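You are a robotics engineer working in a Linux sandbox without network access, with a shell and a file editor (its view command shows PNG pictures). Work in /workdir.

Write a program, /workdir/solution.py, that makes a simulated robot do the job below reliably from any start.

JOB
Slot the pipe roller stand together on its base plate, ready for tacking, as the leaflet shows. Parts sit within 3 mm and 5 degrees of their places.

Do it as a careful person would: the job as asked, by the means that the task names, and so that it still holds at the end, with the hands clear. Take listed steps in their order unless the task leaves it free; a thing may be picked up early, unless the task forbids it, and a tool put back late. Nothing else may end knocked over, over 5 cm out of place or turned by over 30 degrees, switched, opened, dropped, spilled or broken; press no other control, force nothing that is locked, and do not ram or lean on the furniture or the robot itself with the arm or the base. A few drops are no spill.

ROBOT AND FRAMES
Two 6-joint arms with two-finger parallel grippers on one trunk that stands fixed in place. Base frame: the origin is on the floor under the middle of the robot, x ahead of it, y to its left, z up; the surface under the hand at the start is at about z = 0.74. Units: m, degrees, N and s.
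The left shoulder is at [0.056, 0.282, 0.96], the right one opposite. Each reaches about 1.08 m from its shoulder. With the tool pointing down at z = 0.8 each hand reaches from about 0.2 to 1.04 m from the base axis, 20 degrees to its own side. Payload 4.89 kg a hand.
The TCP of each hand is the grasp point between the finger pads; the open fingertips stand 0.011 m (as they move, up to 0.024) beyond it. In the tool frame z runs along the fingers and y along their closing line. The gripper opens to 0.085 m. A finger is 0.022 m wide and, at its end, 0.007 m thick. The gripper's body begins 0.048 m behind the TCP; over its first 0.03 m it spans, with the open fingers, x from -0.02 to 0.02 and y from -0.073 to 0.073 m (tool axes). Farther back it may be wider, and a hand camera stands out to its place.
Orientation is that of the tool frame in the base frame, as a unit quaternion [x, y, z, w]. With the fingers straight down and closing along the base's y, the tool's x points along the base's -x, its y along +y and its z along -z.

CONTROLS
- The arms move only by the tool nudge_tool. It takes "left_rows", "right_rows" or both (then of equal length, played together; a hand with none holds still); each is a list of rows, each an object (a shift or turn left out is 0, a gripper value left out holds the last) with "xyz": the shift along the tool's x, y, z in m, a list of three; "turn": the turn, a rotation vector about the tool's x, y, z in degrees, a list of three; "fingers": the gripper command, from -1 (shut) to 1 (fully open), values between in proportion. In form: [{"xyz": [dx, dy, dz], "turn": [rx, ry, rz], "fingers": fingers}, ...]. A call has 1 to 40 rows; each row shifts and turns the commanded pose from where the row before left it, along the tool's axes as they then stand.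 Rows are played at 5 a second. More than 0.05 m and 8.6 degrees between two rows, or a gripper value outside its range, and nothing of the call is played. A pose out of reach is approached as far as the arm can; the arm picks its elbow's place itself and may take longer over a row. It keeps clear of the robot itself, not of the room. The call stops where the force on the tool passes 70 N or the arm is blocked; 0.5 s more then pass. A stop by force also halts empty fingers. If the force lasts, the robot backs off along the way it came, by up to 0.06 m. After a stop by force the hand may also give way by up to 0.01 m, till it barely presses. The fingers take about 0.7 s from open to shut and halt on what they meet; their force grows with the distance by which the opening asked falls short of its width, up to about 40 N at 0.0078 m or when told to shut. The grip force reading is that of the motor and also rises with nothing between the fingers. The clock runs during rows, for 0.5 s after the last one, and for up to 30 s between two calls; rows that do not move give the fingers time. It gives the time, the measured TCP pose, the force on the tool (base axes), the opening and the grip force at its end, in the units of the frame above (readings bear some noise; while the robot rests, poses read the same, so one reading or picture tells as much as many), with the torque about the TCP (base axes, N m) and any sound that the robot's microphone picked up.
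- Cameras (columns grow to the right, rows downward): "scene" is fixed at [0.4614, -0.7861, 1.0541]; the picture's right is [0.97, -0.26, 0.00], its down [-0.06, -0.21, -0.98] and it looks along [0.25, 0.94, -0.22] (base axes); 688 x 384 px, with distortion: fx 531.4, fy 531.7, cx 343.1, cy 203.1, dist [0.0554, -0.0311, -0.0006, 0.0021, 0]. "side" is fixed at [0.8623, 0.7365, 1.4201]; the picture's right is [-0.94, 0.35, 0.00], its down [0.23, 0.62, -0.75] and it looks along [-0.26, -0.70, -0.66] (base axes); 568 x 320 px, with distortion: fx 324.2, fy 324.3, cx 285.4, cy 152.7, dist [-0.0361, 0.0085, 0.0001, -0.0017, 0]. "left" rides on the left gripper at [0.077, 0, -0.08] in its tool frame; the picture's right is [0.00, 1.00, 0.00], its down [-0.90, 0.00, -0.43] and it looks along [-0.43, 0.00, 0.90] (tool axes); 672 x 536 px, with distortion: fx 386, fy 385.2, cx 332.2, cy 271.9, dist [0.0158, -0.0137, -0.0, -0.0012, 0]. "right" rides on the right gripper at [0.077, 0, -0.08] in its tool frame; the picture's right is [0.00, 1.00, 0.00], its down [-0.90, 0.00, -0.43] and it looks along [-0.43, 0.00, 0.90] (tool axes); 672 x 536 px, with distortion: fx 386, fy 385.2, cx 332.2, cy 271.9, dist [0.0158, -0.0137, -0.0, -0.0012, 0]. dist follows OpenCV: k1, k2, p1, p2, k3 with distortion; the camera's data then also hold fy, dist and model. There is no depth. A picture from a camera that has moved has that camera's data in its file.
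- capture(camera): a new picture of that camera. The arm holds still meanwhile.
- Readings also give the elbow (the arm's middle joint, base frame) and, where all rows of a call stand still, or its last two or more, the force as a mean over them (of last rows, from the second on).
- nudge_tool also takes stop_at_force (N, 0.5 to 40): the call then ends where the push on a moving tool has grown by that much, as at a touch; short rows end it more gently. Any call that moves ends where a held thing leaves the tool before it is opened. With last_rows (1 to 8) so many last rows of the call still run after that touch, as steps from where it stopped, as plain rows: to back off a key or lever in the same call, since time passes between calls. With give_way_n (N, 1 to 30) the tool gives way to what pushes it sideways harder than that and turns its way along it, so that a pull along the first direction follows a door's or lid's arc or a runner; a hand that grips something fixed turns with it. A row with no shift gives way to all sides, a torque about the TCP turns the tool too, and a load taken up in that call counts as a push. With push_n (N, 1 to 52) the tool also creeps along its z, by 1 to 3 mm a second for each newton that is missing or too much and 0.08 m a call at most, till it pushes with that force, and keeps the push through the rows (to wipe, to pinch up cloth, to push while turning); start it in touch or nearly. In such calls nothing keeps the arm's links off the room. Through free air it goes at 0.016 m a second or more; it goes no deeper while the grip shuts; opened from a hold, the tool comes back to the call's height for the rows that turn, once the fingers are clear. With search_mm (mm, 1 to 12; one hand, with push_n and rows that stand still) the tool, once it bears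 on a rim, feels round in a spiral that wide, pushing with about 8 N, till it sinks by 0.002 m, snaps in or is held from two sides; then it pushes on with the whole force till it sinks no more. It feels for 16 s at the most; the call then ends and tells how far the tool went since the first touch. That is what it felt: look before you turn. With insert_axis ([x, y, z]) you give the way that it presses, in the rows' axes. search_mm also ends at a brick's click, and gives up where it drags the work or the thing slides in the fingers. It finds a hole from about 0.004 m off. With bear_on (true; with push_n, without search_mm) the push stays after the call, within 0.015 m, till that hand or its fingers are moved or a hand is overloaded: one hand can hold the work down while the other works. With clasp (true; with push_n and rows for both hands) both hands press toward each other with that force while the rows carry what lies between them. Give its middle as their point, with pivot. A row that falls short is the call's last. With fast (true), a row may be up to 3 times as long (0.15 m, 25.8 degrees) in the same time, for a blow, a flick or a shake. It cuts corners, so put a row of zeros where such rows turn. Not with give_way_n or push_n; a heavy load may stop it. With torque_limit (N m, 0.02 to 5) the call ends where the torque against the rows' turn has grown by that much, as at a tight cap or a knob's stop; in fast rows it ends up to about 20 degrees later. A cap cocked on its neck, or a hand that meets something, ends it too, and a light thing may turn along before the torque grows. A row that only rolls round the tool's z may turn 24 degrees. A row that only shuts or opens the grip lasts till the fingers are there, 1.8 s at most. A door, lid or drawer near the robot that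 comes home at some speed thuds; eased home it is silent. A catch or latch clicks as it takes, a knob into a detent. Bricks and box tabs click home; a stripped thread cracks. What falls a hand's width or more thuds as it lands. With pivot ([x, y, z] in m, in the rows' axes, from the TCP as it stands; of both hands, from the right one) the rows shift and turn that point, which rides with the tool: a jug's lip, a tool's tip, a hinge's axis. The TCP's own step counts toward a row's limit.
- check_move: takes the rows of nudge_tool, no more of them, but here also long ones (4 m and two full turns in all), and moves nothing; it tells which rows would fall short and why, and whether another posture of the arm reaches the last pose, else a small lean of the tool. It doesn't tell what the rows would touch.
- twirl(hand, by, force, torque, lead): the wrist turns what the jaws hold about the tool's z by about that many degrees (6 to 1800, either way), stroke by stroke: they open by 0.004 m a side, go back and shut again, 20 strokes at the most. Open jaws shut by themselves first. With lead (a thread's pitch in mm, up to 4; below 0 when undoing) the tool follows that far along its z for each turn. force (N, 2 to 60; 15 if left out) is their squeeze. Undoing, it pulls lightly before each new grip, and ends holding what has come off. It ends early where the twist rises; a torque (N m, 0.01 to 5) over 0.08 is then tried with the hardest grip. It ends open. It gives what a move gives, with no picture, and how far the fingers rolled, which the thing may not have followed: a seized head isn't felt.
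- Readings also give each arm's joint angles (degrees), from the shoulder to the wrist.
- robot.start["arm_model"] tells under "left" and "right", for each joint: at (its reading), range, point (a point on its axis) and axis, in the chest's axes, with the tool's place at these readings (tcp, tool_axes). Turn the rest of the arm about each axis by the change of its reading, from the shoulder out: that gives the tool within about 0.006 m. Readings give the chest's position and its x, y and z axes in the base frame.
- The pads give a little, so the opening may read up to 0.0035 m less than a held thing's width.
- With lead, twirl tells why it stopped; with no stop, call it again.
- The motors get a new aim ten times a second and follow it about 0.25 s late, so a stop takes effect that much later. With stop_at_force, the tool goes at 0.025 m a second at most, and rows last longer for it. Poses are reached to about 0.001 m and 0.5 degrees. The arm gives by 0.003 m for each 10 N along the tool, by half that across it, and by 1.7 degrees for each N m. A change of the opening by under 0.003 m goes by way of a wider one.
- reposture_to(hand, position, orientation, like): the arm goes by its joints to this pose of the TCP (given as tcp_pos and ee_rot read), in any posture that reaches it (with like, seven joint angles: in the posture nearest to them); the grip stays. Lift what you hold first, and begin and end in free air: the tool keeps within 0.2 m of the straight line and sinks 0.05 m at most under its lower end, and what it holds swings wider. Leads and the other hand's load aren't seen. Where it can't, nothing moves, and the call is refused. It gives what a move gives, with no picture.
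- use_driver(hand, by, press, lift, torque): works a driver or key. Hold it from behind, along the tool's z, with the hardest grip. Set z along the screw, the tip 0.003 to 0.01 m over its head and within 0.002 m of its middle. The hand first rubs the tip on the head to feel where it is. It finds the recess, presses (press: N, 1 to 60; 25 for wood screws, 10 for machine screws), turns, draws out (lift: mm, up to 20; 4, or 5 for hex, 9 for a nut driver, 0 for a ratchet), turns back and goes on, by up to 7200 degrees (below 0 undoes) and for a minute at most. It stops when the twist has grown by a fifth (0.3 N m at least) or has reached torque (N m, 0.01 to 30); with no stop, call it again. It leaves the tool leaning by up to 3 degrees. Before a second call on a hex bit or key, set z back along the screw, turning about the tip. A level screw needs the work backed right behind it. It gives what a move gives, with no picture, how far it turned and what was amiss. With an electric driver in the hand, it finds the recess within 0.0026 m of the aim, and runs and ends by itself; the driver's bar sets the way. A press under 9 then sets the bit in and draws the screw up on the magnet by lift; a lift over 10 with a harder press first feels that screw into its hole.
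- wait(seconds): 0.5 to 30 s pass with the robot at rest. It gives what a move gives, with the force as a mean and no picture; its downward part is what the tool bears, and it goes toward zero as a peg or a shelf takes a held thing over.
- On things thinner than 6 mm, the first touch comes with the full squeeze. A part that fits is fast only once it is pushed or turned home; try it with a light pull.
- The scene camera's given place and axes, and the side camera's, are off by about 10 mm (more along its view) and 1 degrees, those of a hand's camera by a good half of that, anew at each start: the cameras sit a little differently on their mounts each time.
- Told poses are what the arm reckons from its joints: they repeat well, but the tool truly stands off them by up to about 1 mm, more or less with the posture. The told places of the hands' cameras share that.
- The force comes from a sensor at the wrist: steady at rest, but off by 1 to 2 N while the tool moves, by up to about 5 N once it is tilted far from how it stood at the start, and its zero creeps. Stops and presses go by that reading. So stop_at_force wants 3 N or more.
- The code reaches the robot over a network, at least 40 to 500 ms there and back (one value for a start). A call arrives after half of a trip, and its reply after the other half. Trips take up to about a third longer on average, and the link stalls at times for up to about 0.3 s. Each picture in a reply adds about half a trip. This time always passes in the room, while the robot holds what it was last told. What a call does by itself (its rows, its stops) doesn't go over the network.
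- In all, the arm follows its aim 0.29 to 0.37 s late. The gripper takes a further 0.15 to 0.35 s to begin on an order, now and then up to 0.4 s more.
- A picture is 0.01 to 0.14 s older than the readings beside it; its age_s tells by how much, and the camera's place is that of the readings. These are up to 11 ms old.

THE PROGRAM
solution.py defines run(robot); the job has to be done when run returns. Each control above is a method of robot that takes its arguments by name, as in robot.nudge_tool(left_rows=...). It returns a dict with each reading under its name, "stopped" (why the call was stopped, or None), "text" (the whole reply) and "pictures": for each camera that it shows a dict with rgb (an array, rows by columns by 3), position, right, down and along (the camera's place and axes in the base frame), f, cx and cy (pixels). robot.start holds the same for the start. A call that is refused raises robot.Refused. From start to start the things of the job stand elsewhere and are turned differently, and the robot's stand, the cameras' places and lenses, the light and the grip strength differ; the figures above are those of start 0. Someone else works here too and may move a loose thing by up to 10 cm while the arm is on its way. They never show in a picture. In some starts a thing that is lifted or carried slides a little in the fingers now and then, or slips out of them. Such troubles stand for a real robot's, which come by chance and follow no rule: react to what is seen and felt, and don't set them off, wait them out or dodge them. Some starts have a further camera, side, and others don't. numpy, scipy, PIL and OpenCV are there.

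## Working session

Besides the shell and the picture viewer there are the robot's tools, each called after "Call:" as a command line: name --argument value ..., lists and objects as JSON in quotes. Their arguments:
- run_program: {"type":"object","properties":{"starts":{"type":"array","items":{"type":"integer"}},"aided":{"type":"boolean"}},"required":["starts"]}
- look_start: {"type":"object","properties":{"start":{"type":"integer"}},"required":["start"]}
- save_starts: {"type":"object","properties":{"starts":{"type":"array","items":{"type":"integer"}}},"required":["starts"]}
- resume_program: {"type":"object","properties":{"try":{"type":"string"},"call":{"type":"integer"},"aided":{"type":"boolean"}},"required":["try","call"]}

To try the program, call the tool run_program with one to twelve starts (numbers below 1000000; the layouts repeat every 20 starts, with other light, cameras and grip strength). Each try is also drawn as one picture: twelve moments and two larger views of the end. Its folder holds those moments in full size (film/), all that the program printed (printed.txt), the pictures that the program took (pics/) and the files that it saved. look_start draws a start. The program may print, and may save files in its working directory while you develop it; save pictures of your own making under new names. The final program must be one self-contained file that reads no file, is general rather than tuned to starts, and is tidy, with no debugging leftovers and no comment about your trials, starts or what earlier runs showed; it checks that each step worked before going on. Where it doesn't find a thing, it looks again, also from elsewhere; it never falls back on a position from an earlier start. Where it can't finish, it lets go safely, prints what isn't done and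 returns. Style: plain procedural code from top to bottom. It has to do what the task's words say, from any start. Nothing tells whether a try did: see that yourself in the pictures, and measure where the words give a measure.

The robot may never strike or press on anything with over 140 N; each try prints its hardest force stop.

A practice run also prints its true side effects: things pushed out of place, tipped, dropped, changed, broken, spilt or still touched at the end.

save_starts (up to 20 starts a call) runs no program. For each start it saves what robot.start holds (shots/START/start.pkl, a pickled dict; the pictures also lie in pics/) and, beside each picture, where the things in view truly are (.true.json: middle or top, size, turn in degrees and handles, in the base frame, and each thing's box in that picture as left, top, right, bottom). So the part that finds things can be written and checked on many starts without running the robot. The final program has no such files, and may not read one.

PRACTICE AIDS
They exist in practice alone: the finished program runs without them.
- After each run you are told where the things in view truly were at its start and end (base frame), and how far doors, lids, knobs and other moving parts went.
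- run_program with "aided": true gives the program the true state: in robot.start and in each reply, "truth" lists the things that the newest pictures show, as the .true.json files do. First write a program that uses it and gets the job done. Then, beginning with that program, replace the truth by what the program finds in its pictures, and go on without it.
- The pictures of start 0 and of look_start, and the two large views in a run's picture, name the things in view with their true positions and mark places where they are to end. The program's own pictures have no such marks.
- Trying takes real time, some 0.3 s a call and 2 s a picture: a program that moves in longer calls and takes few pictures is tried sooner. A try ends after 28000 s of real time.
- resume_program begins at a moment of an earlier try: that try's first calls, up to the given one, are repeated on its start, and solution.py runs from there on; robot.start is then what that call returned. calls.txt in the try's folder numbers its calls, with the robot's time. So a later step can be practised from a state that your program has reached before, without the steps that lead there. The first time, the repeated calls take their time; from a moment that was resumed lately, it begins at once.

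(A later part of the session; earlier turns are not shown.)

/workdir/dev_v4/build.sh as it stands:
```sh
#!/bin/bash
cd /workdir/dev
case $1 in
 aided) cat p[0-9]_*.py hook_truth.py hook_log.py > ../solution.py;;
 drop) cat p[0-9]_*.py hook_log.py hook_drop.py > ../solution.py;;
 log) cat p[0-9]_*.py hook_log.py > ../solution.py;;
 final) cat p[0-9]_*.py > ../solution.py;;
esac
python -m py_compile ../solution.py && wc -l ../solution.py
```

```bash
cd /workdir/dev; ls; wc -l p*.py; cat build.sh; cat p6_job.py
```

```text
base.py
build.sh
cases.py
geo.py
hook_drop.py
hook_edge.py
hook_log.py
hook_truth.py
lib.py
mont.py
p1_shapes.py
p2_see.py
p3_arm.py
p4_find.py
p5_plan.py
p6_job.py
t1.py
t2.py
t3.py
t4.py
t_base.py
t_cal.py
t_cal2.py
t_cand.py
t_dim.py
t_dim2.py
t_fall.py
t_flat.py
t_handle.py
t_held2.py
t_hold.py
t_nut.py
t_plan.py
t_slide.py
t_still.py
  171 p1_shapes.py
  187 p2_see.py
  247 p3_arm.py
  432 p4_find.py
  258 p5_plan.py
  292 p6_job.py
 1587 total
#!/bin/bash
cd /workdir/dev
case $1 in
 aided) cat p[0-9]_*.py hook_truth.py hook_log.py > ../solution.py;;
 edge) cat p[0-9]_*.py hook_log.py hook_edge.py > ../solution.py;;
 drop) cat p[0-9]_*.py hook_log.py hook_drop.py > ../solution.py;;
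 log) cat p[0-9]_*.py hook_log.py > ../solution.py;;
 final) cat p[0-9]_*.py > ../solution.py;;
esac
python -m py_compile ../solution.py && wc -l ../solution.py


# ---------------------------------------------------------------- the job

# How far a part may have slid in the fingers: as a rule, and at the worst.
HELD = {"nut": spread(3, 0.3, 3, 0.5, 5, 1), "cheek": spread(0.5, 0.3, 5, 0.2, 0.3, 0.2),
        "web": spread(0.5, 0.3, 5, 0.2, 0.3, 0.2), "roller": spread(4, 0.5, 4, 0, 4, 0.5),
        "handle": spread(4, 1.5, 4, 2, 4, 0.5)}
ASKEW = spread(4, 0, 4, 0, 4, 0)
# The share of a thing's edges that a picture has to show.
SEEN = {"plate": 0.55, "nut": 0.55, "cheek": 0.45, "web": 0.45, "roller": 0.45, "handle": 0.42}


def sight(view, thing):
    """Fits a thing that is about where it was last seen, and tells whether it is there."""
    kind, span = thing["kind"], np.arange(-6, 6.1, 1.2)
    turns = np.arange(-24, 31, 6) if kind == "nut" else np.arange(-3, 3.1, 0.75)
    steps, doubt = shifts(x=span, y=span, rz=turns), STANDING[kind]
    if lean_of(thing["pose"]) > 8:
        steps, doubt = shifts(x=span / 2, y=span / 2, z=span / 2), ANYHOW / 4
    elif kind in ("cheek", "web"):  # seen edge-on, they show little of where they stand along their length
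        steps, doubt = shifts(y=span, rz=turns), doubt * [0.05, 1, 1, 1, 1, 1]
    T, share = locate(view, kind, thing["pose"], steps, doubt, scenery(thing))
    if share > SEEN[kind]:
        set_pose(thing, T)
    return share > SEEN[kind]


def sight_held(view, kind, held, doubt):
    """The pose in the tool frame of a part that may have slid in the fingers from where it was gripped."""
    expected, span = view["tool"] @ held, np.linspace(-2.2, 2.2, 19)
    steps = shifts(x=span * doubt[0] / MM, z=np.arange(-13, 7.1, 1), ry=span * np.degrees(doubt[4]))
    slid, slid_share = locate(view, kind, expected, steps, doubt)
    T, share = locate(view, kind, expected, shifts(x=np.arange(-2, 2.1, 0.5)),
                      np.minimum(doubt, spread(1.5, 2, 0.12, 2, 0.2, 2)))
    distance, angle = gap(T, slid)
    if slid_share > share + (0.09 if distance < 2.2 * MM and angle < 2 else -0.03 if kind == "web" else 0.02):
        T, share = slid, slid_share
    return inv(view["tool"]) @ T if share > SEEN[kind] else held


def holds(route):
    return -3 < opening_of(route["hand"]) / MM - route["width"] < 3.5


def let_go(route):
    set_fingers(route["hand"], route["release"] * MM)
    move(route["hand"], backed(cell["aim"][route["hand"]], HOVER), step=0.02)


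def grasp(part, route):
    """Closes the fingers on a part, and tells whether they have it; if not, the hand backs off."""
    hand, grip = route["hand"], route["turn"] @ route["grip"]
    set_fingers(hand, route["approach"] * MM)
    if travel(hand, backed(part["pose"] @ grip, HOVER)) or not sight(look(hand), part):
        return False
    route["origin"] = part["pose"] @ grip
    move(hand, backed(route["origin"], 0.04))
    if any(not move(hand, route["origin"], step=0.004, stop_at_force=7) for _ in range(2)):
        set_fingers(hand, 0)
        if holds(route):
            return True
    let_go(dict(route, release=route["approach"]))
    return False


def pick(part, route):
    """Takes hold of a part and lifts it, and tells whether it is in the fingers."""
    if not grasp(part, route):
        return False
    move(route["hand"], raised(cell["aim"][route["hand"]], HOVER), step=0.012)
    return holds(route)


def carry(part, route, target):
    """Takes the held part to where the tool is at the target, and tells whether it is still in the fingers."""
    stopped = travel(route["hand"], target)
    part["pose"] = tool(route["hand"]) @ inv(route["grip"])
    return holds(route) and not stopped


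def hand_over(part, route):
    """Holds a part up for the other hand to take by a usual grip. Returns the route of the hand that then has it."""
    giver, kind = route["hand"], part["kind"]
    if not carry(part, route, plate_pose() @ route["place"] @ route["grip"]):
        return route
    span = np.arange(-4, 4.1, 2)
    part["pose"], share = locate(look(giver), kind, part["pose"],
                                 shifts(span, span, span, range(-16, 17, 4), (-3, 0, 3), range(-8, 9, 4)), 2 * ANYHOW)
    cell["parked"][giver] = True
    onward = share > SEEN[kind] and take_over(part, giver)
    if onward and grasp(part, onward):
        set_fingers(giver, route["release"] * MM)
        move(giver, cell["aim"][giver] @ pose(z=-HOVER), step=0.02)
        route = dict(onward, origin=cell["home"] @ onward["grip"])
    cell["parked"][giver] = False
    return route


def drag(part, route):
    """Sets the shut fingertips on a part and draws it along to its place."""
    hand, shift = route["hand"], (plate_pose() @ route["place"] - part["pose"])[:2, 3]
    set_fingers(hand, 0)
    if travel(hand, raised(part["pose"] @ route["grip"], HOVER)) or not sight(look(hand), part):
        return
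    top = part["pose"] @ route["grip"]
    move(hand, raised(top, 0.02))
    if move(hand, raised(top, -9 * MM), step=0.002, stop_at_force=4):
        move(hand, pose(*shift) @ cell["aim"][hand], step=0.003, push_n=7 if part["kind"] == "nut" else 18)
        part["pose"] = pose(*shift) @ part["pose"]
    move(hand, raised(cell["aim"][hand], HOVER), step=0.02)


def lower(hand, goal):
    """Goes gently down until it touches, at most a little past the goal. Returns how far it stays above that."""
    move(hand, raised(goal, -3 * MM), step=0.0015, stop_at_force=8)
    return tool(hand)[2, 3] - goal[2, 3]


def feel_home(hand, width):
    """Presses the held part down and lets the tool feel round for the opening."""
    downward = tool(hand)[:3, :3].T @ [0, 0, -1]
    play(hand, [{"xyz": [0, 0, 0]}] * 2, cell["aim"][hand], push_n=15, search_mm=width, insert_axis=downward.tolist())


def set_down(part, route, goal):
    """Takes the held part to where the tool is at the goal, and lets go once it rests."""
    hand = route["hand"]
    carry(part, route, raised(goal, HOVER))
    if holds(route):
        move(hand, raised(goal, 0.03))
        if lower(hand, goal) > 4 * MM and route["way"] == "seat" and part["kind"] in HOLDERS:
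            feel_home(hand, 4)
        part["pose"] = goal @ inv(route["grip"])
        let_go(route)


def place(part, route):
    """Lowers the held part into its seat and lets go once it is down. Tells whether it did."""
    hand, kind, plate, clear = route["hand"], part["kind"], of_kind("plate")[0], route["clear"] * MM
    for attempt in range(3):
        if not holds(route):
            return False
        if not carry(part, route, raised(plate_pose() @ route["place"] @ route["grip"], 0.085)):
            continue
        for _ in range(2):
            view = look(hand)
            held = sight_held(view, kind, inv(route["grip"]), np.maximum(HELD[kind], ASKEW * (attempt == 1)))
            part["pose"] = view["tool"] @ held
            if not sight(view, plate):
                find_base("plate", look_over_table(attempt))
                break
            goal = plate_pose() @ route["place"] @ inv(held)
            move(hand, raised(goal, clear))
            if not holds(route):
                return False
        else:
            unslid = (plate_pose() @ route["place"] @ route["grip"])[2, 3]
            if lower(hand, at_height(goal, min(goal[2, 3], unslid))) > 1.5 * MM and holds(route):
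                feel_home(hand, 2.5 + attempt / 2)
            if holds(route) and tool(hand)[2, 3] < max(goal[2, 3], unslid) + route["engaged"] * MM:
                let_go(route)
                part["pose"] = plate_pose() @ route["place"]
                return True
            move(hand, at_height(cell["aim"][hand], goal[2, 3] + clear + 0.01), step=0.01)
    return False


def look_at_work(hand, point):
    """Pictures of a point on the plate from two sides, each with its camera set true to the plate."""
    views, span = [], np.arange(-6, 6.1, 1.2)
    for yaw in (-45, 45):
        travel(hand, viewpoint(hand, point + [0, 0, 0.01], 0.26, yaw, -22))
        view = look(hand)
        T, share = locate(view, "plate", plate_pose(), shifts(x=span, y=span, rz=(-2, -1, 0, 1, 2)),
                          spread(6, 6, 1, 0.3, 0.3, 3), scenery(*of_kind("plate")))
        if share > SEEN["plate"]:
            view["camera"] = plate_pose() @ inv(T) @ view["camera"]
            views.append(view)
    return views


def fit_seated(views, kind, seat, others):
    """Fits a part that is in or on a seat. Returns its pose and the share of edges found."""
    doubt, fits = spread(3, 3, 3, 0 if kind == "roller" else 4, 4, 20 if kind == "nut" else 8), []
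    guesses = [(raised(seat, z * MM), 0) for z in (0, 3.5, 7)]
    if kind == "nut":  # turned or upside down, it shows nearly the same outline
        guesses += [(seat @ pose(yaw=yaw), -0.02) for yaw in (-20, 20)] + [(seat @ pose(z=11 * MM, roll=180), 0.05)]
    for guess, favour in guesses:
        T, share, _ = refine(views, kind, guess, doubt, others, (3, 2, 1.5, 1, 1, 1))
        fits.append((T, share + favour))
    return best_of(fits)


def review(hand, part):
    """Looks at a part that should be in a seat. Marks it as seated if so, or forgets it. Tells whether it is there."""
    kind, seat, views = part["kind"], part["pose"], look_at_work(hand, part["pose"][:3, 3])
    forget([part])
    T, share = fit_seated(views, kind, seat, scenery())
    if share < SEEN[kind] or novelty([unexplained(view) for view in views], kind, T) < 0.2:
        return False
    part["pose"] = T
    cell["things"].append(part)
    distance, angle = gap(T, seat)
    if distance < 2.5 * MM and angle < 4:
        part["seat"] = inv(plate_pose()) @ T
    return True


def advance(part, route):
    """Moves a loose part to its seat or to a better place. Tells whether it is then known where the part is."""
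    if lean_of(part["pose"]) < 8 and not on_plate(part):
        cell["home"] = part["pose"]
    if route["way"] == "drag":
        drag(part, route)
    elif pick(part, route):
        if route["way"] == "handover":
            route = hand_over(part, route)
        if route["way"] == "detour":
            set_down(part, route, plate_pose() @ route["place"] @ route["grip"])
        elif route["way"] == "seat" and place(part, route) and review(route["hand"], part):
            return True
        elif holds(route):
            set_down(part, route, route["origin"])
    cell["lost"] = part["pose"]
    forget([part])
    middle = apply(part["pose"], [0, 0, route["level"] * MM])
    return route["way"] in ("detour", "drag") and (inspect_nut(middle) if part["kind"] == "nut" else
                                                  inspect_fallen(part["kind"], middle[:2]))


def find_again(kind, variant):
    """Looks once more for the plate, and for the parts of a kind: in their holder, in their seats and anywhere."""
    views = look_over_table(variant)
    find_base("plate", views)
    if kind == "nut":
        find_nuts(views)
    elif find_base(HOLDERS[kind], views):
        forget([part for part in of_kind(kind) if not on_plate(part)])
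        find_in_holder(kind, variant)
        for j in free_seats(kind):
            if unknown(kind):
                note(kind, plate_pose() @ seats_of(kind)[j])
                review(nearer_hand(plate_pose()[:3, 3]), cell["things"][-1])
        if unknown(kind):
            find_fallen(kind, views)


def missing(kind):
    return unknown(kind) + len(loose_parts(kind))


def fit_all(kind):
    """Seats all parts of a kind, looking for them again whenever a step fails. Tells whether they are all in."""
    searches = in_vain = 0
    for _ in range(missing(kind) + 12):
        if not missing(kind) or in_vain > 3:
            break
        step = next_step(kind)
        in_vain = 0 if step else in_vain + 1
        if not step:
            forget(loose_parts(kind))
        if not (step and advance(*step)):
            searches += 1
            find_again(kind, searches)
    return not missing(kind)


def all_in_place():
    """Looks over the whole stand and forgets the parts that have plainly left their seats. Tells whether none has."""
    ends = sorted(apply(plate_pose(), [[-0.07, 0, 0], [0.07, 0, 0]]), key=lambda end: end[1])
    views, gone = [view for end in ends for view in look_at_work(nearer_hand(end), end)], []
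    for part in cell["things"]:
        kind, T, others = part["kind"], part["pose"], scenery(part)
        shown = [view for view in views if "seat" in part and len(visible_edges(view, kind, T, others)[0])
                 > 0.3 * len(edges_from(view["camera"][:3, 3], kind, T)[0])]
        if shown and refine(shown, kind, T, spread(2, 2, 1, 3, 2, 3), others)[1] < 0.35:
            gone.append(part)
    forget(gone)
    return not gone


def run(robot):
    begin(robot)
    for _ in range(3 if survey() else 0):
        if not all(fit_all(kind) for kind in PARTS) or all_in_place():
            break
    for hand in HANDS:
        park(hand)
    for kind in PARTS:
        if missing(kind):
            print(f"Not done: {missing(kind)} of the {kind}s not seated")
```

```bash
cd /workdir/dev; cat p5_plan.py; cat p3_arm.py
```

```text
# ---------------------------------------------------------------- choosing grips

# In the leaflet's order. seats: on the plate. symmetry: the yaw after which a part looks the same.
# width, approach, release: openings of the fingers. level, tips: the heights of the grip and of the fingertips.
# clear: the height over its seat at which the part touches nothing. engaged: that under which its seat guides it.
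# All in mm and degrees.
PARTS = {
    "nut": {"seats": [(x, y, 0, 90) for x, y in NUT_HOLES], "symmetry": 60,
            "width": 19, "approach": 29, "release": 28, "level": 5.5, "tips": 1.5, "clear": 12, "engaged": 2},
    "cheek": {"seats": [(0, -28, 0, 0), (0, 28, 0, 0)], "symmetry": 180,
              "width": 5, "approach": 22, "release": 16, "level": 28, "tips": 18, "clear": 15, "engaged": 4},
    "web": {"seats": [(0, 0, 0, 90), (-80, 0, 0, 90), (80, 0, 0, 90)], "symmetry": 180,
            "width": 5, "approach": 22, "release": 16, "level": 28, "tips": 16, "clear": 50, "engaged": 12},
    "roller": {"seats": [(-48, 0, 55, 90), (48, 0, 55, 90)], "symmetry": 180,
               "width": 50, "approach": 66, "release": 58, "level": 0, "tips": -9, "clear": 45, "engaged": 8},
    "handle": {"seats": [(-122, 0, 0, 90), (122, 0, 0, 90)], "symmetry": 180,
               "width": 10, "approach": 28, "release": 22, "level": 55, "tips": 37, "clear": 15, "engaged": 4},
}
HOVER = 0.07


def seats_of(kind):
    return [pose(x * MM, y * MM, z * MM, yaw) for x, y, z, yaw in PARTS[kind]["seats"]]


def grip_at(frame, width, depth):
    """The tool pose against a frame's z whose fingertips, closed to this width, are that deep past its origin (mm)."""
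    return frame @ pose(z=tip_depth(width * MM) - depth * MM) @ DOWN


def family(kind, grips, **sizes):
    """Grips, given as tool poses in the part's frame with how awkward each is, that share the fingers' openings."""
    poses, costs = zip(*grips)
    return dict(PARTS[kind], grips=np.array(poses), costs=np.array(costs), **sizes)


def usual_grips(kind, stances=tuple((0, tilt) for tilt in range(-40, 41, 10))):
    """The grips by which a part can be put into its seat. A stance is a shift along the part and a tilt that way."""
    sizes, grips = PARTS[kind], []
    rolls = (-12, 0, 12) if kind in ("roller", "handle") else (0,)
    shorts = {"nut": (0,), "roller": (0, 5)}.get(kind, (0, 6, 12))
    for (side, tilt), roll, short in product(stances, rolls, shorts):
        if kind == "nut":
            slope = np.sin(np.radians(tilt))
            frame, depth = pose(-8 * MM * slope, 0, (sizes["tips"] + 11 * abs(slope)) * MM, pitch=tilt), 0
        else:
            frame = pose(side * MM, 0, sizes["level"] * MM, pitch=tilt, roll=roll)
            depth = sizes["level"] - sizes["tips"] - short
        grips.append((grip_at(frame, sizes["width"], depth), (tilt / 20) ** 2 + abs(roll) / 8 + short))
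    return family(kind, grips)


def makeshift_grips():
    """The families of grips on a nut that lies anyhow: across its sides from all round, and on its two ends."""
    across, ends = [], []
    for side, depth in product((-4, 0, 4), (-1.5, 0, 2, 4, 6)):
        cost = max(4 - depth, 0) ** 2 / 5 + abs(side) / 4
        for tilt in range(-180, 180, 9):
            if depth + 5.5 * abs(np.cos(np.radians(tilt))) >= 3:
                across.append((grip_at(NUT_MIDDLE @ pose(pitch=tilt) @ pose(x=side * MM), 19, depth), cost))
        for spin in (0, 180):
            ends.append((grip_at(pose(z=3.5 * MM, roll=90) @ pose(x=side * MM, yaw=spin), 15, depth - 2), cost + 8))
    return [family("nut", across, symmetry=30), family("nut", ends, symmetry=15, width=15, approach=23, release=23)]


def axle_grips():
    """The grips on the two ends of a roller's axle."""
    grips = [(grip_at(pose(yaw=90, pitch=tilt), 75, 8), (tilt / 20) ** 2) for tilt in range(-40, 41, 10)]
    return family("roller", grips, width=75, approach=85, release=85)


def edge_grips(kind):
    """The grips on a part that lies flat, across its edges or on a leg, which leave room for the other hand."""
    side, level, width, spin, bite = {"cheek": (0, 24.5, 49, 0, 1.5), "web": (32, 22, 44, 0, 1.5),
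                                      "handle": (24, 18, 10, 90, 4)}[kind]
    grips = []
    for x, flip, roll, extra in product({-side, side}, (0, 180), range(-16, 17, 8), (-1, -0.5, 0, 2, 5)):
        frame = pose(x * MM, 0, level * MM, roll=-90) @ pose(yaw=spin + flip, roll=roll)
        depth = bite + extra + width / 2 * abs(np.sin(np.radians(roll)))
        grips.append((grip_at(frame, width, depth), abs(roll) / 4 + max(-3 * extra, 0) - extra / 3))
    return family(kind, grips, width=width, approach=width + 10, release=width + 10)


def clearance(points, things):
    """For each row of points, how near it comes to the table or to one of the things."""
    nearest = np.minimum(points[..., 2] - cell["table"], 0.02)
    for kind, T in things:
        for solid in SHAPES[kind]:
            if "raster" not in solid:
                continue
            if "distance" not in solid:
                outside = 1 - np.pad(solid["raster"], 100)
                solid["distance"] = cv2.distanceTransform(outside, cv2.DIST_L2, 5) * MM / 4
            local = apply(inv(T @ solid["frame"]), points)
            near = ((local > solid["low"] - 0.02) & (local < solid["high"] + 0.02)).all(-1)
            local = local[near]
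            column, row = np.round((local[:, :2] - solid["low"][:2]) * 4 / MM + 100).astype(int).T
            above = np.maximum(0, np.maximum(local[:, 2] - solid["high"][2], solid["low"][2] - local[:, 2]))
            nearest[near] = np.minimum(nearest[near], np.hypot(solid["distance"][row, column], above))
    return nearest.min(-1)


def backed(T, distance):
    """A tool pose drawn back: upward, or along the fingers if one of them is under the other."""
    return raised(T, distance) if abs(T[2, 1]) < 0.22 else T @ pose(z=-distance)


def access(hand, grips, places, width, opening, obstacles):
    """The cost of bringing the open hand to each of the grips on a part at each of the places."""
    tools = (places[None] @ grips[:, None]).reshape(-1, 4, 4)
    obstacles = [(kind, T) for kind, T in obstacles if gap(T, places[0])[0] < (0.25 if kind in PARTS else 0.45)]
    outside = hand_points(opening * MM) + [0, 0, tip_depth(width * MM) - tip_depth(opening * MM)]
    cost, from_above = np.full(len(tools), np.inf), np.flatnonzero(tools[:, 2, 2] < -0.57)
    for first in range(0, len(from_above), 200):
        some = from_above[first:first + 200]
        T = tools[some]
        room = solve_arm(hand, np.r_[T, [backed(U, HOVER) for U in T]])[1].reshape(2, -1).min(0)
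        some, T, room = some[room > 8], T[room > 8], room[room > 8]
        space = clearance(outside @ T[:, :3, :3].transpose(0, 2, 1) + T[:, None, :3, 3], obstacles) / MM
        cost[some] = (np.where(space > 0.8, np.maximum(6 - space, 0) ** 2 / 10, np.inf)
                      + (np.maximum(45 - room, 0) / 18) ** 2 + 0.2 * T[:, 0, 0] + 2 * (1 + T[:, 2, 2]))
    return cost.reshape(len(grips), len(places))


def routes(part, grips, targets, hands=HANDS):
    """For each target, a stack of poses in the plate's frame, the best way to take the part to one of them."""
    turns, obstacles = shifts(rz=range(0, 360, grips["symmetry"])), scenery(part)
    best = [dict(grips, cost=np.inf) for _ in targets]
    for hand in hands:
        here = access(hand, grips["grips"], part["pose"] @ turns, grips["width"], grips["approach"], obstacles)
        usable = np.flatnonzero(np.isfinite(here).any(1))
        for route, places in zip(best, targets if len(usable) else ()):
            there = access(hand, grips["grips"][usable], plate_pose() @ places, grips["width"], grips["release"],
                           obstacles) + [lean_of(place) / 6 for place in places]
            cost = here[usable].min(1) + grips["costs"][usable] + there.min(1)
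            g = cost.argmin()
            if cost[g] < route["cost"]:
                route.update(cost=cost[g], hand=hand, grip=grips["grips"][usable[g]],
                             turn=turns[here[usable[g]].argmin()], place=places[there[g].argmin()])
    return best


def loose_parts(kind):
    return [part for part in of_kind(kind) if "seat" not in part]


def free_seats(kind, part=None):
    """The numbers of the seats of a kind that no part takes up, leaving one part aside."""
    taken = [inv(plate_pose()) @ other["pose"] for other in of_kind(kind) if other is not part]
    return [j for j, seat in enumerate(seats_of(kind)) if all(gap(seat, T)[0] > 0.025 for T in taken)]


def next_transfer(parts, grips, hands=HANDS):
    """The part to take to a seat next and its route, chosen so that the other parts keep a seat in reach."""
    kind = parts[0]["kind"]
    seats, turns = seats_of(kind), shifts(rz=range(0, 360, PARTS[kind]["symmetry"]))
    cost, table = np.full((len(parts), len(seats)), 99.0), {}
    for i, part in enumerate(parts):
        free = free_seats(kind, part)
        for j, route in zip(free, routes(part, grips, [seats[j] @ turns for j in free], hands)):
            cost[i, j], table[i, j] = min(route["cost"], 99), route
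    pairs = [pair for pair in zip(*linear_sum_assignment(cost)) if cost[pair] < 99]
    if pairs:
        i, j = min(pairs, key=lambda pair: cost[pair])
        return parts[i], dict(table[i, j], way="seat")


def next_detour(nuts):
    """A nut that is tipped or hard to get at, and a route that sets it down on the plate, as upright as can be."""
    for nut, x, grips in product(nuts, (0, -80, 80), makeshift_grips()):
        places = np.array([pose(x * MM, 0, 12 * MM, yaw, lean) @ inv(NUT_MIDDLE)
                           for yaw in range(0, 360, 45) for lean in (0, -15, 15, -46, 46, -90, 90, -110, 110)])
        if all(gap(plate_pose() @ places[0], T)[0] > 0.04 for kind, T in scenery(nut) if kind == "nut"):
            route = routes(nut, grips, [places])[0]
            if np.isfinite(route["cost"]):
                return nut, dict(route, way="detour")


def take_over(part, giver):
    """The route by which the other hand takes a part from the giver, clear of its fingers, and brings it to a seat."""
    stances = {"cheek": [(48 * end, tilt * end) for end in (-1, 1) for tilt in (0, 10, 20)], "web": [(0, 0)],
               "handle": [(0, tilt) for tilt in range(-30, 31, 10)]}[part["kind"]]
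    step = next_transfer([part], usual_grips(part["kind"], stances), [other_hand(giver)])
    return step and step[1]


def open_places(part):
    """The poses, in the plate's frame, in which a part lies flat on a free spot of the table that both hands reach."""
    kind = part["kind"]
    flat = pose(y=PARTS[kind]["level"] * MM, z=cell["table"] + 2 * MM) @ rests_of(kind)[0]
    places = shifts(x=range(450, 631, 60), y=range(-180, 181, 60), rz=range(0, 360, 45)) @ flat
    outline = 1.15 * edges_from([0, -20, 0], kind, np.eye(4))[0][::5]
    room = clearance(np.array([apply(raised(T, 8 * MM), outline) for T in places]), scenery(part))
    return inv(plate_pose()) @ places[room >= min(room.max(), 8 * MM)]


def next_handover(parts):
    """A part that lies flat, and a route that holds it up, at a slant, for the other hand to take to a seat.

    If the hand that reaches the seat is the only one to reach the part, the route lays it down for the other.
    """
    for part in parts:
        lying, grips, options = part["pose"], edge_grips(part["kind"]), [{"cost": np.inf}]
        for giver, yaw in zip(HANDS, (0, 180)):
            part["pose"] = shown = pose(0.55, 0, cell["table"] + 0.25, yaw, roll=45)
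            onward = take_over(part, giver)
            part["pose"] = lying
            if onward:
                route = routes(part, grips, [inv(plate_pose()) @ shown[None]], [giver])[0]
                options.append(dict(route, way="handover", cost=route["cost"] + onward["cost"]))
            if onward and np.isinf(route["cost"]):
                route = routes(part, grips, [open_places(part)], [other_hand(giver)])[0]
                options.append(dict(route, way="detour", cost=route["cost"] + 100))
        route = min(options, key=lambda option: option["cost"])
        if np.isfinite(route["cost"]):
            return part, route


def next_drag(parts):
    """A part that lies hemmed in or far out, and a route that drags it into the open under the shut fingertips."""
    span, lengths, headings = np.arange(-280, 281, 2) * MM, np.arange(0, 151, 5), np.arange(0, 360, 10)
    ways = (shifts(rz=headings)[:, None] @ shifts(x=lengths))[..., :3, 3]
    for part in parts:
        kind, T = part["kind"], part["pose"]
        middle = apply(T, [0, 0, PARTS[kind]["level"] * MM])
        outline = apply(T, edges_from([0, 0, -20], kind, T)[0][::3])
        levels = max(outline[:, 2].min(), cell["table"]) + np.array([4, 14]) * MM
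        free = clearance(np.stack(np.meshgrid(middle[0] + span, middle[1] + span, levels), -1), scenery(part)) > MM
        room = 2 * cv2.distanceTransform(free.astype(np.uint8), cv2.DIST_L2, 5)
        room = lookup(room, ((outline - middle + ways[:, :, None])[..., :2] - span[0]) / (2 * MM))
        overlap, ahead = (room < 0.5).mean(2), middle[0] + ways[..., 0]
        passable = np.maximum.accumulate(overlap, 1) < overlap[0, 0] + 0.03
        passable &= ahead > min(middle[0] - MM, of_kind("board")[0]["pose"][0, 3] - 0.17)
        worth = np.minimum(room.min(2), 32) - lengths / 10 - 0.4 * np.maximum(ahead - 0.82, 0) / MM
        gain = passable * (worth - worth[0, 0])
        grips = [(inv(T) @ grip_at(pose(*middle, yaw, tilt), 0, -PARTS[kind]["width"] / 2), tilt / 5)
                 for yaw in range(0, 360, 30) for tilt in (0, 15)]
        for heading in sorted(range(len(ways)), key=lambda k: -gain[k].max()):
            end = inv(plate_pose()) @ pose(*ways[heading, gain[heading].argmax()]) @ T
            if gain[heading].max() > 3:
                route = routes(part, family(kind, grips, symmetry=360, width=0, approach=0, release=0), [end[None]])[0]
                if np.isfinite(route["cost"]):
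                    return part, dict(route, way="drag")


def next_step(kind):
    """The part of a kind to move next, those lying on the plate first, and its route. None if none can be got at."""
    for parts in ([part for part in loose_parts(kind) if on_plate(part)], loose_parts(kind)):
        handy = [part for part in parts if kind != "nut" or lean_of(part["pose"]) < 8]
        step = handy and next_transfer(handy, usual_grips(kind))
        if parts and not step:
            step = (next_detour(parts) if kind == "nut" else
                    next_transfer(parts, axle_grips()) if kind == "roller" else next_handover(parts))
        if step:
            return step
    return next_drag(loose_parts(kind))


# ---------------------------------------------------------------- the arms

HANDS = ("left", "right")
DOWN = pose(pitch=180)
FULL_OPENING = 0.085
cell = {}


def of_kind(kind):
    return [thing for thing in cell["things"] if thing["kind"] == kind]


def scenery(*left_out):
    """The kinds and poses of all known things but these."""
    return [(thing["kind"], thing["pose"]) for thing in cell["things"]
            if not any(thing is other for other in left_out)]


def tip_depth(opening):
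    """How far the fingertips stand beyond the TCP at this opening."""
    return np.sqrt(0.057 ** 2 - (opening / 2 - 0.006) ** 2) - 0.0328


def hand_blocks(opening):
    """The gripper as blocks in the tool frame, each as its least and greatest x, y and z."""
    half, tip = opening / 2 / MM, tip_depth(opening) / MM
    knuckle = 63 + 0.28 * half
    finger = [((-11, half, tip - 38), (11, half + 7, tip)),
              ((-8, half + 7, tip - 40), (8, half + 13.5, tip - 6)),
              ((-16, half + 1, tip - 50), (16, half + 33, tip - 40)),
              ((-20, 0.6 * half + 3, tip - 65), (20, (half + 36 + knuckle) / 2, tip - 50))]
    blocks = finger + [((a[0], -b[1], a[2]), (b[0], -a[1], b[2])) for a, b in finger]
    blocks += [((-20, -knuckle, -100), (20, knuckle, tip - 65)), ((-55, -20, -122), (-20, 20, -83)),
               ((-40, -40, -200), (40, 40, -100)), ((60, -20, -118), (100, 20, -80))]
    return np.array(blocks) * MM


def hand_points(opening):
    """Points over the outside of the gripper, in the tool frame."""
    points = []
    for k, (low, high) in enumerate(hand_blocks(opening)):
        spacing = 4.5 * MM if k in (0, 1, 4, 5) else 10 * MM
        axes = [np.linspace(a, b, int((b - a) / spacing) + 2) for a, b in zip(low, high)]
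        grid = np.stack(np.meshgrid(*axes), -1).reshape(-1, 3)
        points.append(grid[((grid == low) | (grid == high)).any(1)])
    return np.vstack(points)


def solve_arm(hand, targets):
    """Joint angles (degrees) for a stack of tool poses, and how much room each leaves to the arm's limits."""
    model = cell["robot"].start["arm_model"][hand]
    joints = [j for j, axis in enumerate(model["axis"]) if any(axis)]
    rest, limits = np.radians(model["at"])[joints], np.radians(model["range"])[joints]
    axes, points = unit(np.array(model["axis"])[joints]), np.array(model["point"])[joints]
    chest, home = np.eye(4), np.eye(4)
    chest[:3, :3] = np.transpose(cell["robot"].start["chest axes"])
    chest[:3, 3] = cell["robot"].start["chest position"]
    home[:3, :3], home[:3, 3] = np.transpose(model["tool_axes"]), model["tcp"]
    targets = inv(chest) @ np.reshape(targets, (-1, 4, 4))
    q = np.tile(rest, (len(targets), 1))
    turn = np.linalg.inv(home[:3, :3]) @ targets[:, :3, :3]
    q[:, -1] += np.arctan2(turn[:, 1, 0], turn[:, 0, 0]) * (axes[-1] @ home[:3, 2])
    for _ in range(24):
        T = np.tile(np.eye(4), (len(q), 1, 1))
        lines = []
        for j in range(len(joints)):
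            lines.append((T[:, :3, :3] @ axes[j], T[:, :3, :3] @ points[j] + T[:, :3, 3]))
            screw = from_vector(np.c_[np.zeros((len(q), 3)), (q[:, j, None] - rest[j]) * axes[j]])
            screw[:, :3, 3] = points[j] - screw[:, :3, :3] @ points[j]
            T = T @ screw
        T = T @ home
        twist = Rotation.from_matrix(targets[:, :3, :3] @ T[:, :3, :3].transpose(0, 2, 1)).as_rotvec()
        error = np.c_[targets[:, :3, 3] - T[:, :3, 3], twist]
        J = np.stack([np.c_[np.cross(axis, T[:, :3, 3] - point), axis] for axis, point in lines], 1)
        step = np.linalg.solve(J @ J.transpose(0, 2, 1) + 1e-4 * np.eye(6), J @ error[..., None])[..., 0]
        q += step / np.maximum(1, np.abs(step).max(1, keepdims=True) / 0.4)
        q[:, :-1] = np.clip(q[:, :-1], limits[:-1, 0] + 0.03, limits[:-1, 1])
    q[:, -1] = (q[:, -1] + np.pi) % (2 * np.pi) - np.pi
    room = np.degrees(np.minimum(q - limits[:, 0], limits[:, 1] - q))
    room[:, -1] = 5 * room[:, -1] + 10
    return np.degrees(q), np.where(np.linalg.norm(error, axis=1) < 1e-3, room.min(1), -1)


def behind_leaflet(points, margin=0.0):
    """Which points lie behind the leaflet's foot, or within a margin of that."""
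    behind = np.zeros(np.shape(points)[:-1], bool)
    for leaflet in of_kind("leaflet"):
        local = apply(inv(leaflet["pose"]), points)
        behind |= (local[..., 1] > -margin) & (np.abs(local[..., 0]) < 0.21 + 6 * margin)
    return behind


def within_reach(hand, T, room=22):
    """The pose, drawn in toward the shoulder as far as the arm needs and until in front of the leaflet."""
    inward = unit(np.r_[np.array(cell["robot"].start["arm_model"][hand]["point"][0][:2]) - T[:2, 3], 0])
    choices = np.array([pose(*(inward * shift)) @ T for shift in np.arange(0, 0.4, 0.01)])
    good = (solve_arm(hand, choices)[1] >= room) & ~behind_leaflet(choices[:, :3, 3], 0.03)
    return choices[good.argmax()]


def tool(hand):
    T = np.eye(4)
    T[:3, :3] = Rotation.from_quat(cell["reading"][hand + "_ee_rot"]).as_matrix()
    T[:3, 3] = cell["reading"][hand + "_tcp_pos"]
    return T


def opening_of(hand):
    return cell["reading"][hand + "_gripper_width"]


def play(hand, rows, aim, **options):
    """Plays rows that end at the aim and keeps track of the commanded pose. Tells why they stopped, if so."""
    for first in range(0, len(rows), 40):
        try:
            cell["reading"] = cell["robot"].nudge_tool(**{hand + "_rows": rows[first:first + 40]}, **options)
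        except cell["robot"].Refused as refusal:
            cell["reading"] = dict(cell["reading"], stopped=f"refused: {refusal}")
        if cell["reading"]["stopped"]:
            break
    distance, angle = gap(aim, tool(hand))
    astray = cell["reading"]["stopped"] or distance > 1.5 * MM or angle > 0.8
    cell["aim"][hand] = aim @ from_vector(to_vector(inv(aim) @ tool(hand)) * (1 if astray else 0.25))
    return cell["reading"]["stopped"]


def swing_and_yaw(T):
    """Splits a tool's orientation into its lean from straight down and its turn about the vertical."""
    axis = np.cross([0, 0, -1], T[:3, 2])
    swing = unit(axis) * np.arccos(np.clip(-T[2, 2], -1, 1))
    return swing, yaw_of(from_vector(np.r_[0, 0, 0, -swing]) @ T @ DOWN)


def move(hand, target, step=0.035, **options):
    """Moves the tool in a straight line, easing in and out, and rolls the way that the wrist allows."""
    start = cell["aim"][hand]
    (swing0, yaw0), (swing1, yaw1) = swing_and_yaw(start), swing_and_yaw(target)
    turn = (yaw1 - yaw0 + 180) % 360 - 180
    if abs(turn) > 20 or gap(start, target)[0] > 0.1:
        angles = solve_arm(hand, target)[0][0]
        now = cell["reading"][hand + "_joint angles"]
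        wrist = (angles[-1] - now[-1] - angles[0] + now[0]) * (1 if hand == "left" else -1)
        turn += 360 * round((wrist - turn) / 360)
    shift = target[:3, 3] - start[:3, 3]
    count = max(np.linalg.norm(shift) / step, (abs(turn) + np.degrees(np.linalg.norm(swing1 - swing0))) / 8)
    pace = np.ones(int(count) + 1)
    if not options:
        pace = np.r_[0.3, 0.7, pace[1:], 0.6, 0.3, 0.1, 0] if count > 0.5 else np.r_[1, 0]
    rows, before = [], start
    for s in np.cumsum(pace) / pace.sum():
        T = from_vector(np.r_[start[:3, 3] + s * shift, swing0 + s * (swing1 - swing0)])
        T = T @ pose(yaw=yaw0 + s * turn) @ DOWN
        row = to_vector(inv(before) @ T)
        rows.append({"xyz": row[:3].tolist(), "turn": np.degrees(row[3:]).tolist()})
        before = T
    return play(hand, rows, target, **options)


def set_fingers(hand, opening):
    rows = [{"fingers": float(np.clip(2 * opening / FULL_OPENING - 1, -1, 1))}]
    play(hand, rows, cell["aim"][hand])
    return opening_of(hand)


def at_height(T, z):
    return raised(T, z - T[2, 3])


def other_hand(hand):
    return HANDS[hand == "left"]


def travel(hand, target):
    """Sends the other hand out of the way, then crosses to the target. Tells why it stopped, if so."""
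    if not cell["parked"][other_hand(hand)]:
        park(other_hand(hand))
    cell["parked"][hand] = False
    return cross(hand, target)


def cross(hand, target):
    """Goes up until clear of the parts, across, and down to the target."""
    start, safe = cell["aim"][hand], cell["table"] + 0.17
    distance, angle = gap(at_height(start, 0), at_height(target, 0))
    way = [within_reach(hand, at_height(T, safe), 12) for T in (start, target)
           if T[2, 3] < safe - 0.01 and (distance > 0.015 or angle > 10)]
    for T in way + [target]:
        if move(hand, T):
            return cell["reading"]["stopped"]


def park(hand):
    """Takes a hand out of the other's way."""
    cross(hand, pose(0.45, 0.5 if hand == "left" else -0.5, cell["table"] + 0.28) @ DOWN)
    cell["parked"][hand] = True


# ---------------------------------------------------------------- the hand cameras

def camera_of(picture):
    T = np.eye(4)
    T[:3, :3] = Rotation.from_matrix(np.c_[picture["right"], picture["down"], picture["along"]]).as_matrix()
    T[:3, 3] = picture["position"]
    return T


def make_view(hand, picture, T, opening):
    """A hand camera's picture with its tool pose, ready for fitting."""
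    image = cv2.GaussianBlur(picture["rgb"].astype(np.float32), (0, 0), 0.7)
    view = {"hand": hand, "tool": T, "opening": opening, "image": image, "faint": 0.06,
            "lens": [picture["f"], picture.get("fy", picture["f"]), picture["cx"], picture["cy"],
                     *picture.get("dist", np.zeros(5))],
            "level": cv2.GaussianBlur(image.mean(2), (0, 0), 5) + 12}
    view["field"] = edge_field(image, view["level"], view["faint"])
    place_camera(view)
    return view


def place_camera(view):
    """Sets a view's camera from the best known mount, and masks the fingers out."""
    hand = view["hand"]
    view["camera"] = view["tool"] @ cell["mount"][hand]
    margin = (0.7 if cell["calibrated"][hand] else 9) * MM
    free = np.zeros(view["level"].shape, np.uint8)
    free[3:-3, 3:-3] = 1
    for low, high in hand_blocks(view["opening"])[:9]:
        low = np.maximum(low - margin, [-1, -1, -0.075])
        corners = np.stack(np.meshgrid(*zip(low, high + margin)), -1).reshape(-1, 3)
        pixels = project(view, apply(view["tool"], corners))
        cv2.fillConvexPoly(free, cv2.convexHull(pixels.round().astype(np.int32)), 0)
    view["free"] = free.astype(np.float32)


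def look(hand):
    picture = cell["robot"].capture(camera=hand)["pictures"][hand]
    return make_view(hand, picture, tool(hand), opening_of(hand))


def begin(robot):
    cell.clear()
    cell.update(robot=robot, reading=robot.start, table=0.74, things=[])
    cell["aim"] = {hand: tool(hand) for hand in HANDS}
    cell["mount"] = {hand: inv(tool(hand)) @ camera_of(robot.start["pictures"][hand]) for hand in HANDS}
    cell["calibrated"] = dict.fromkeys(HANDS, False)
    cell["parked"] = dict.fromkeys(HANDS, False)
```

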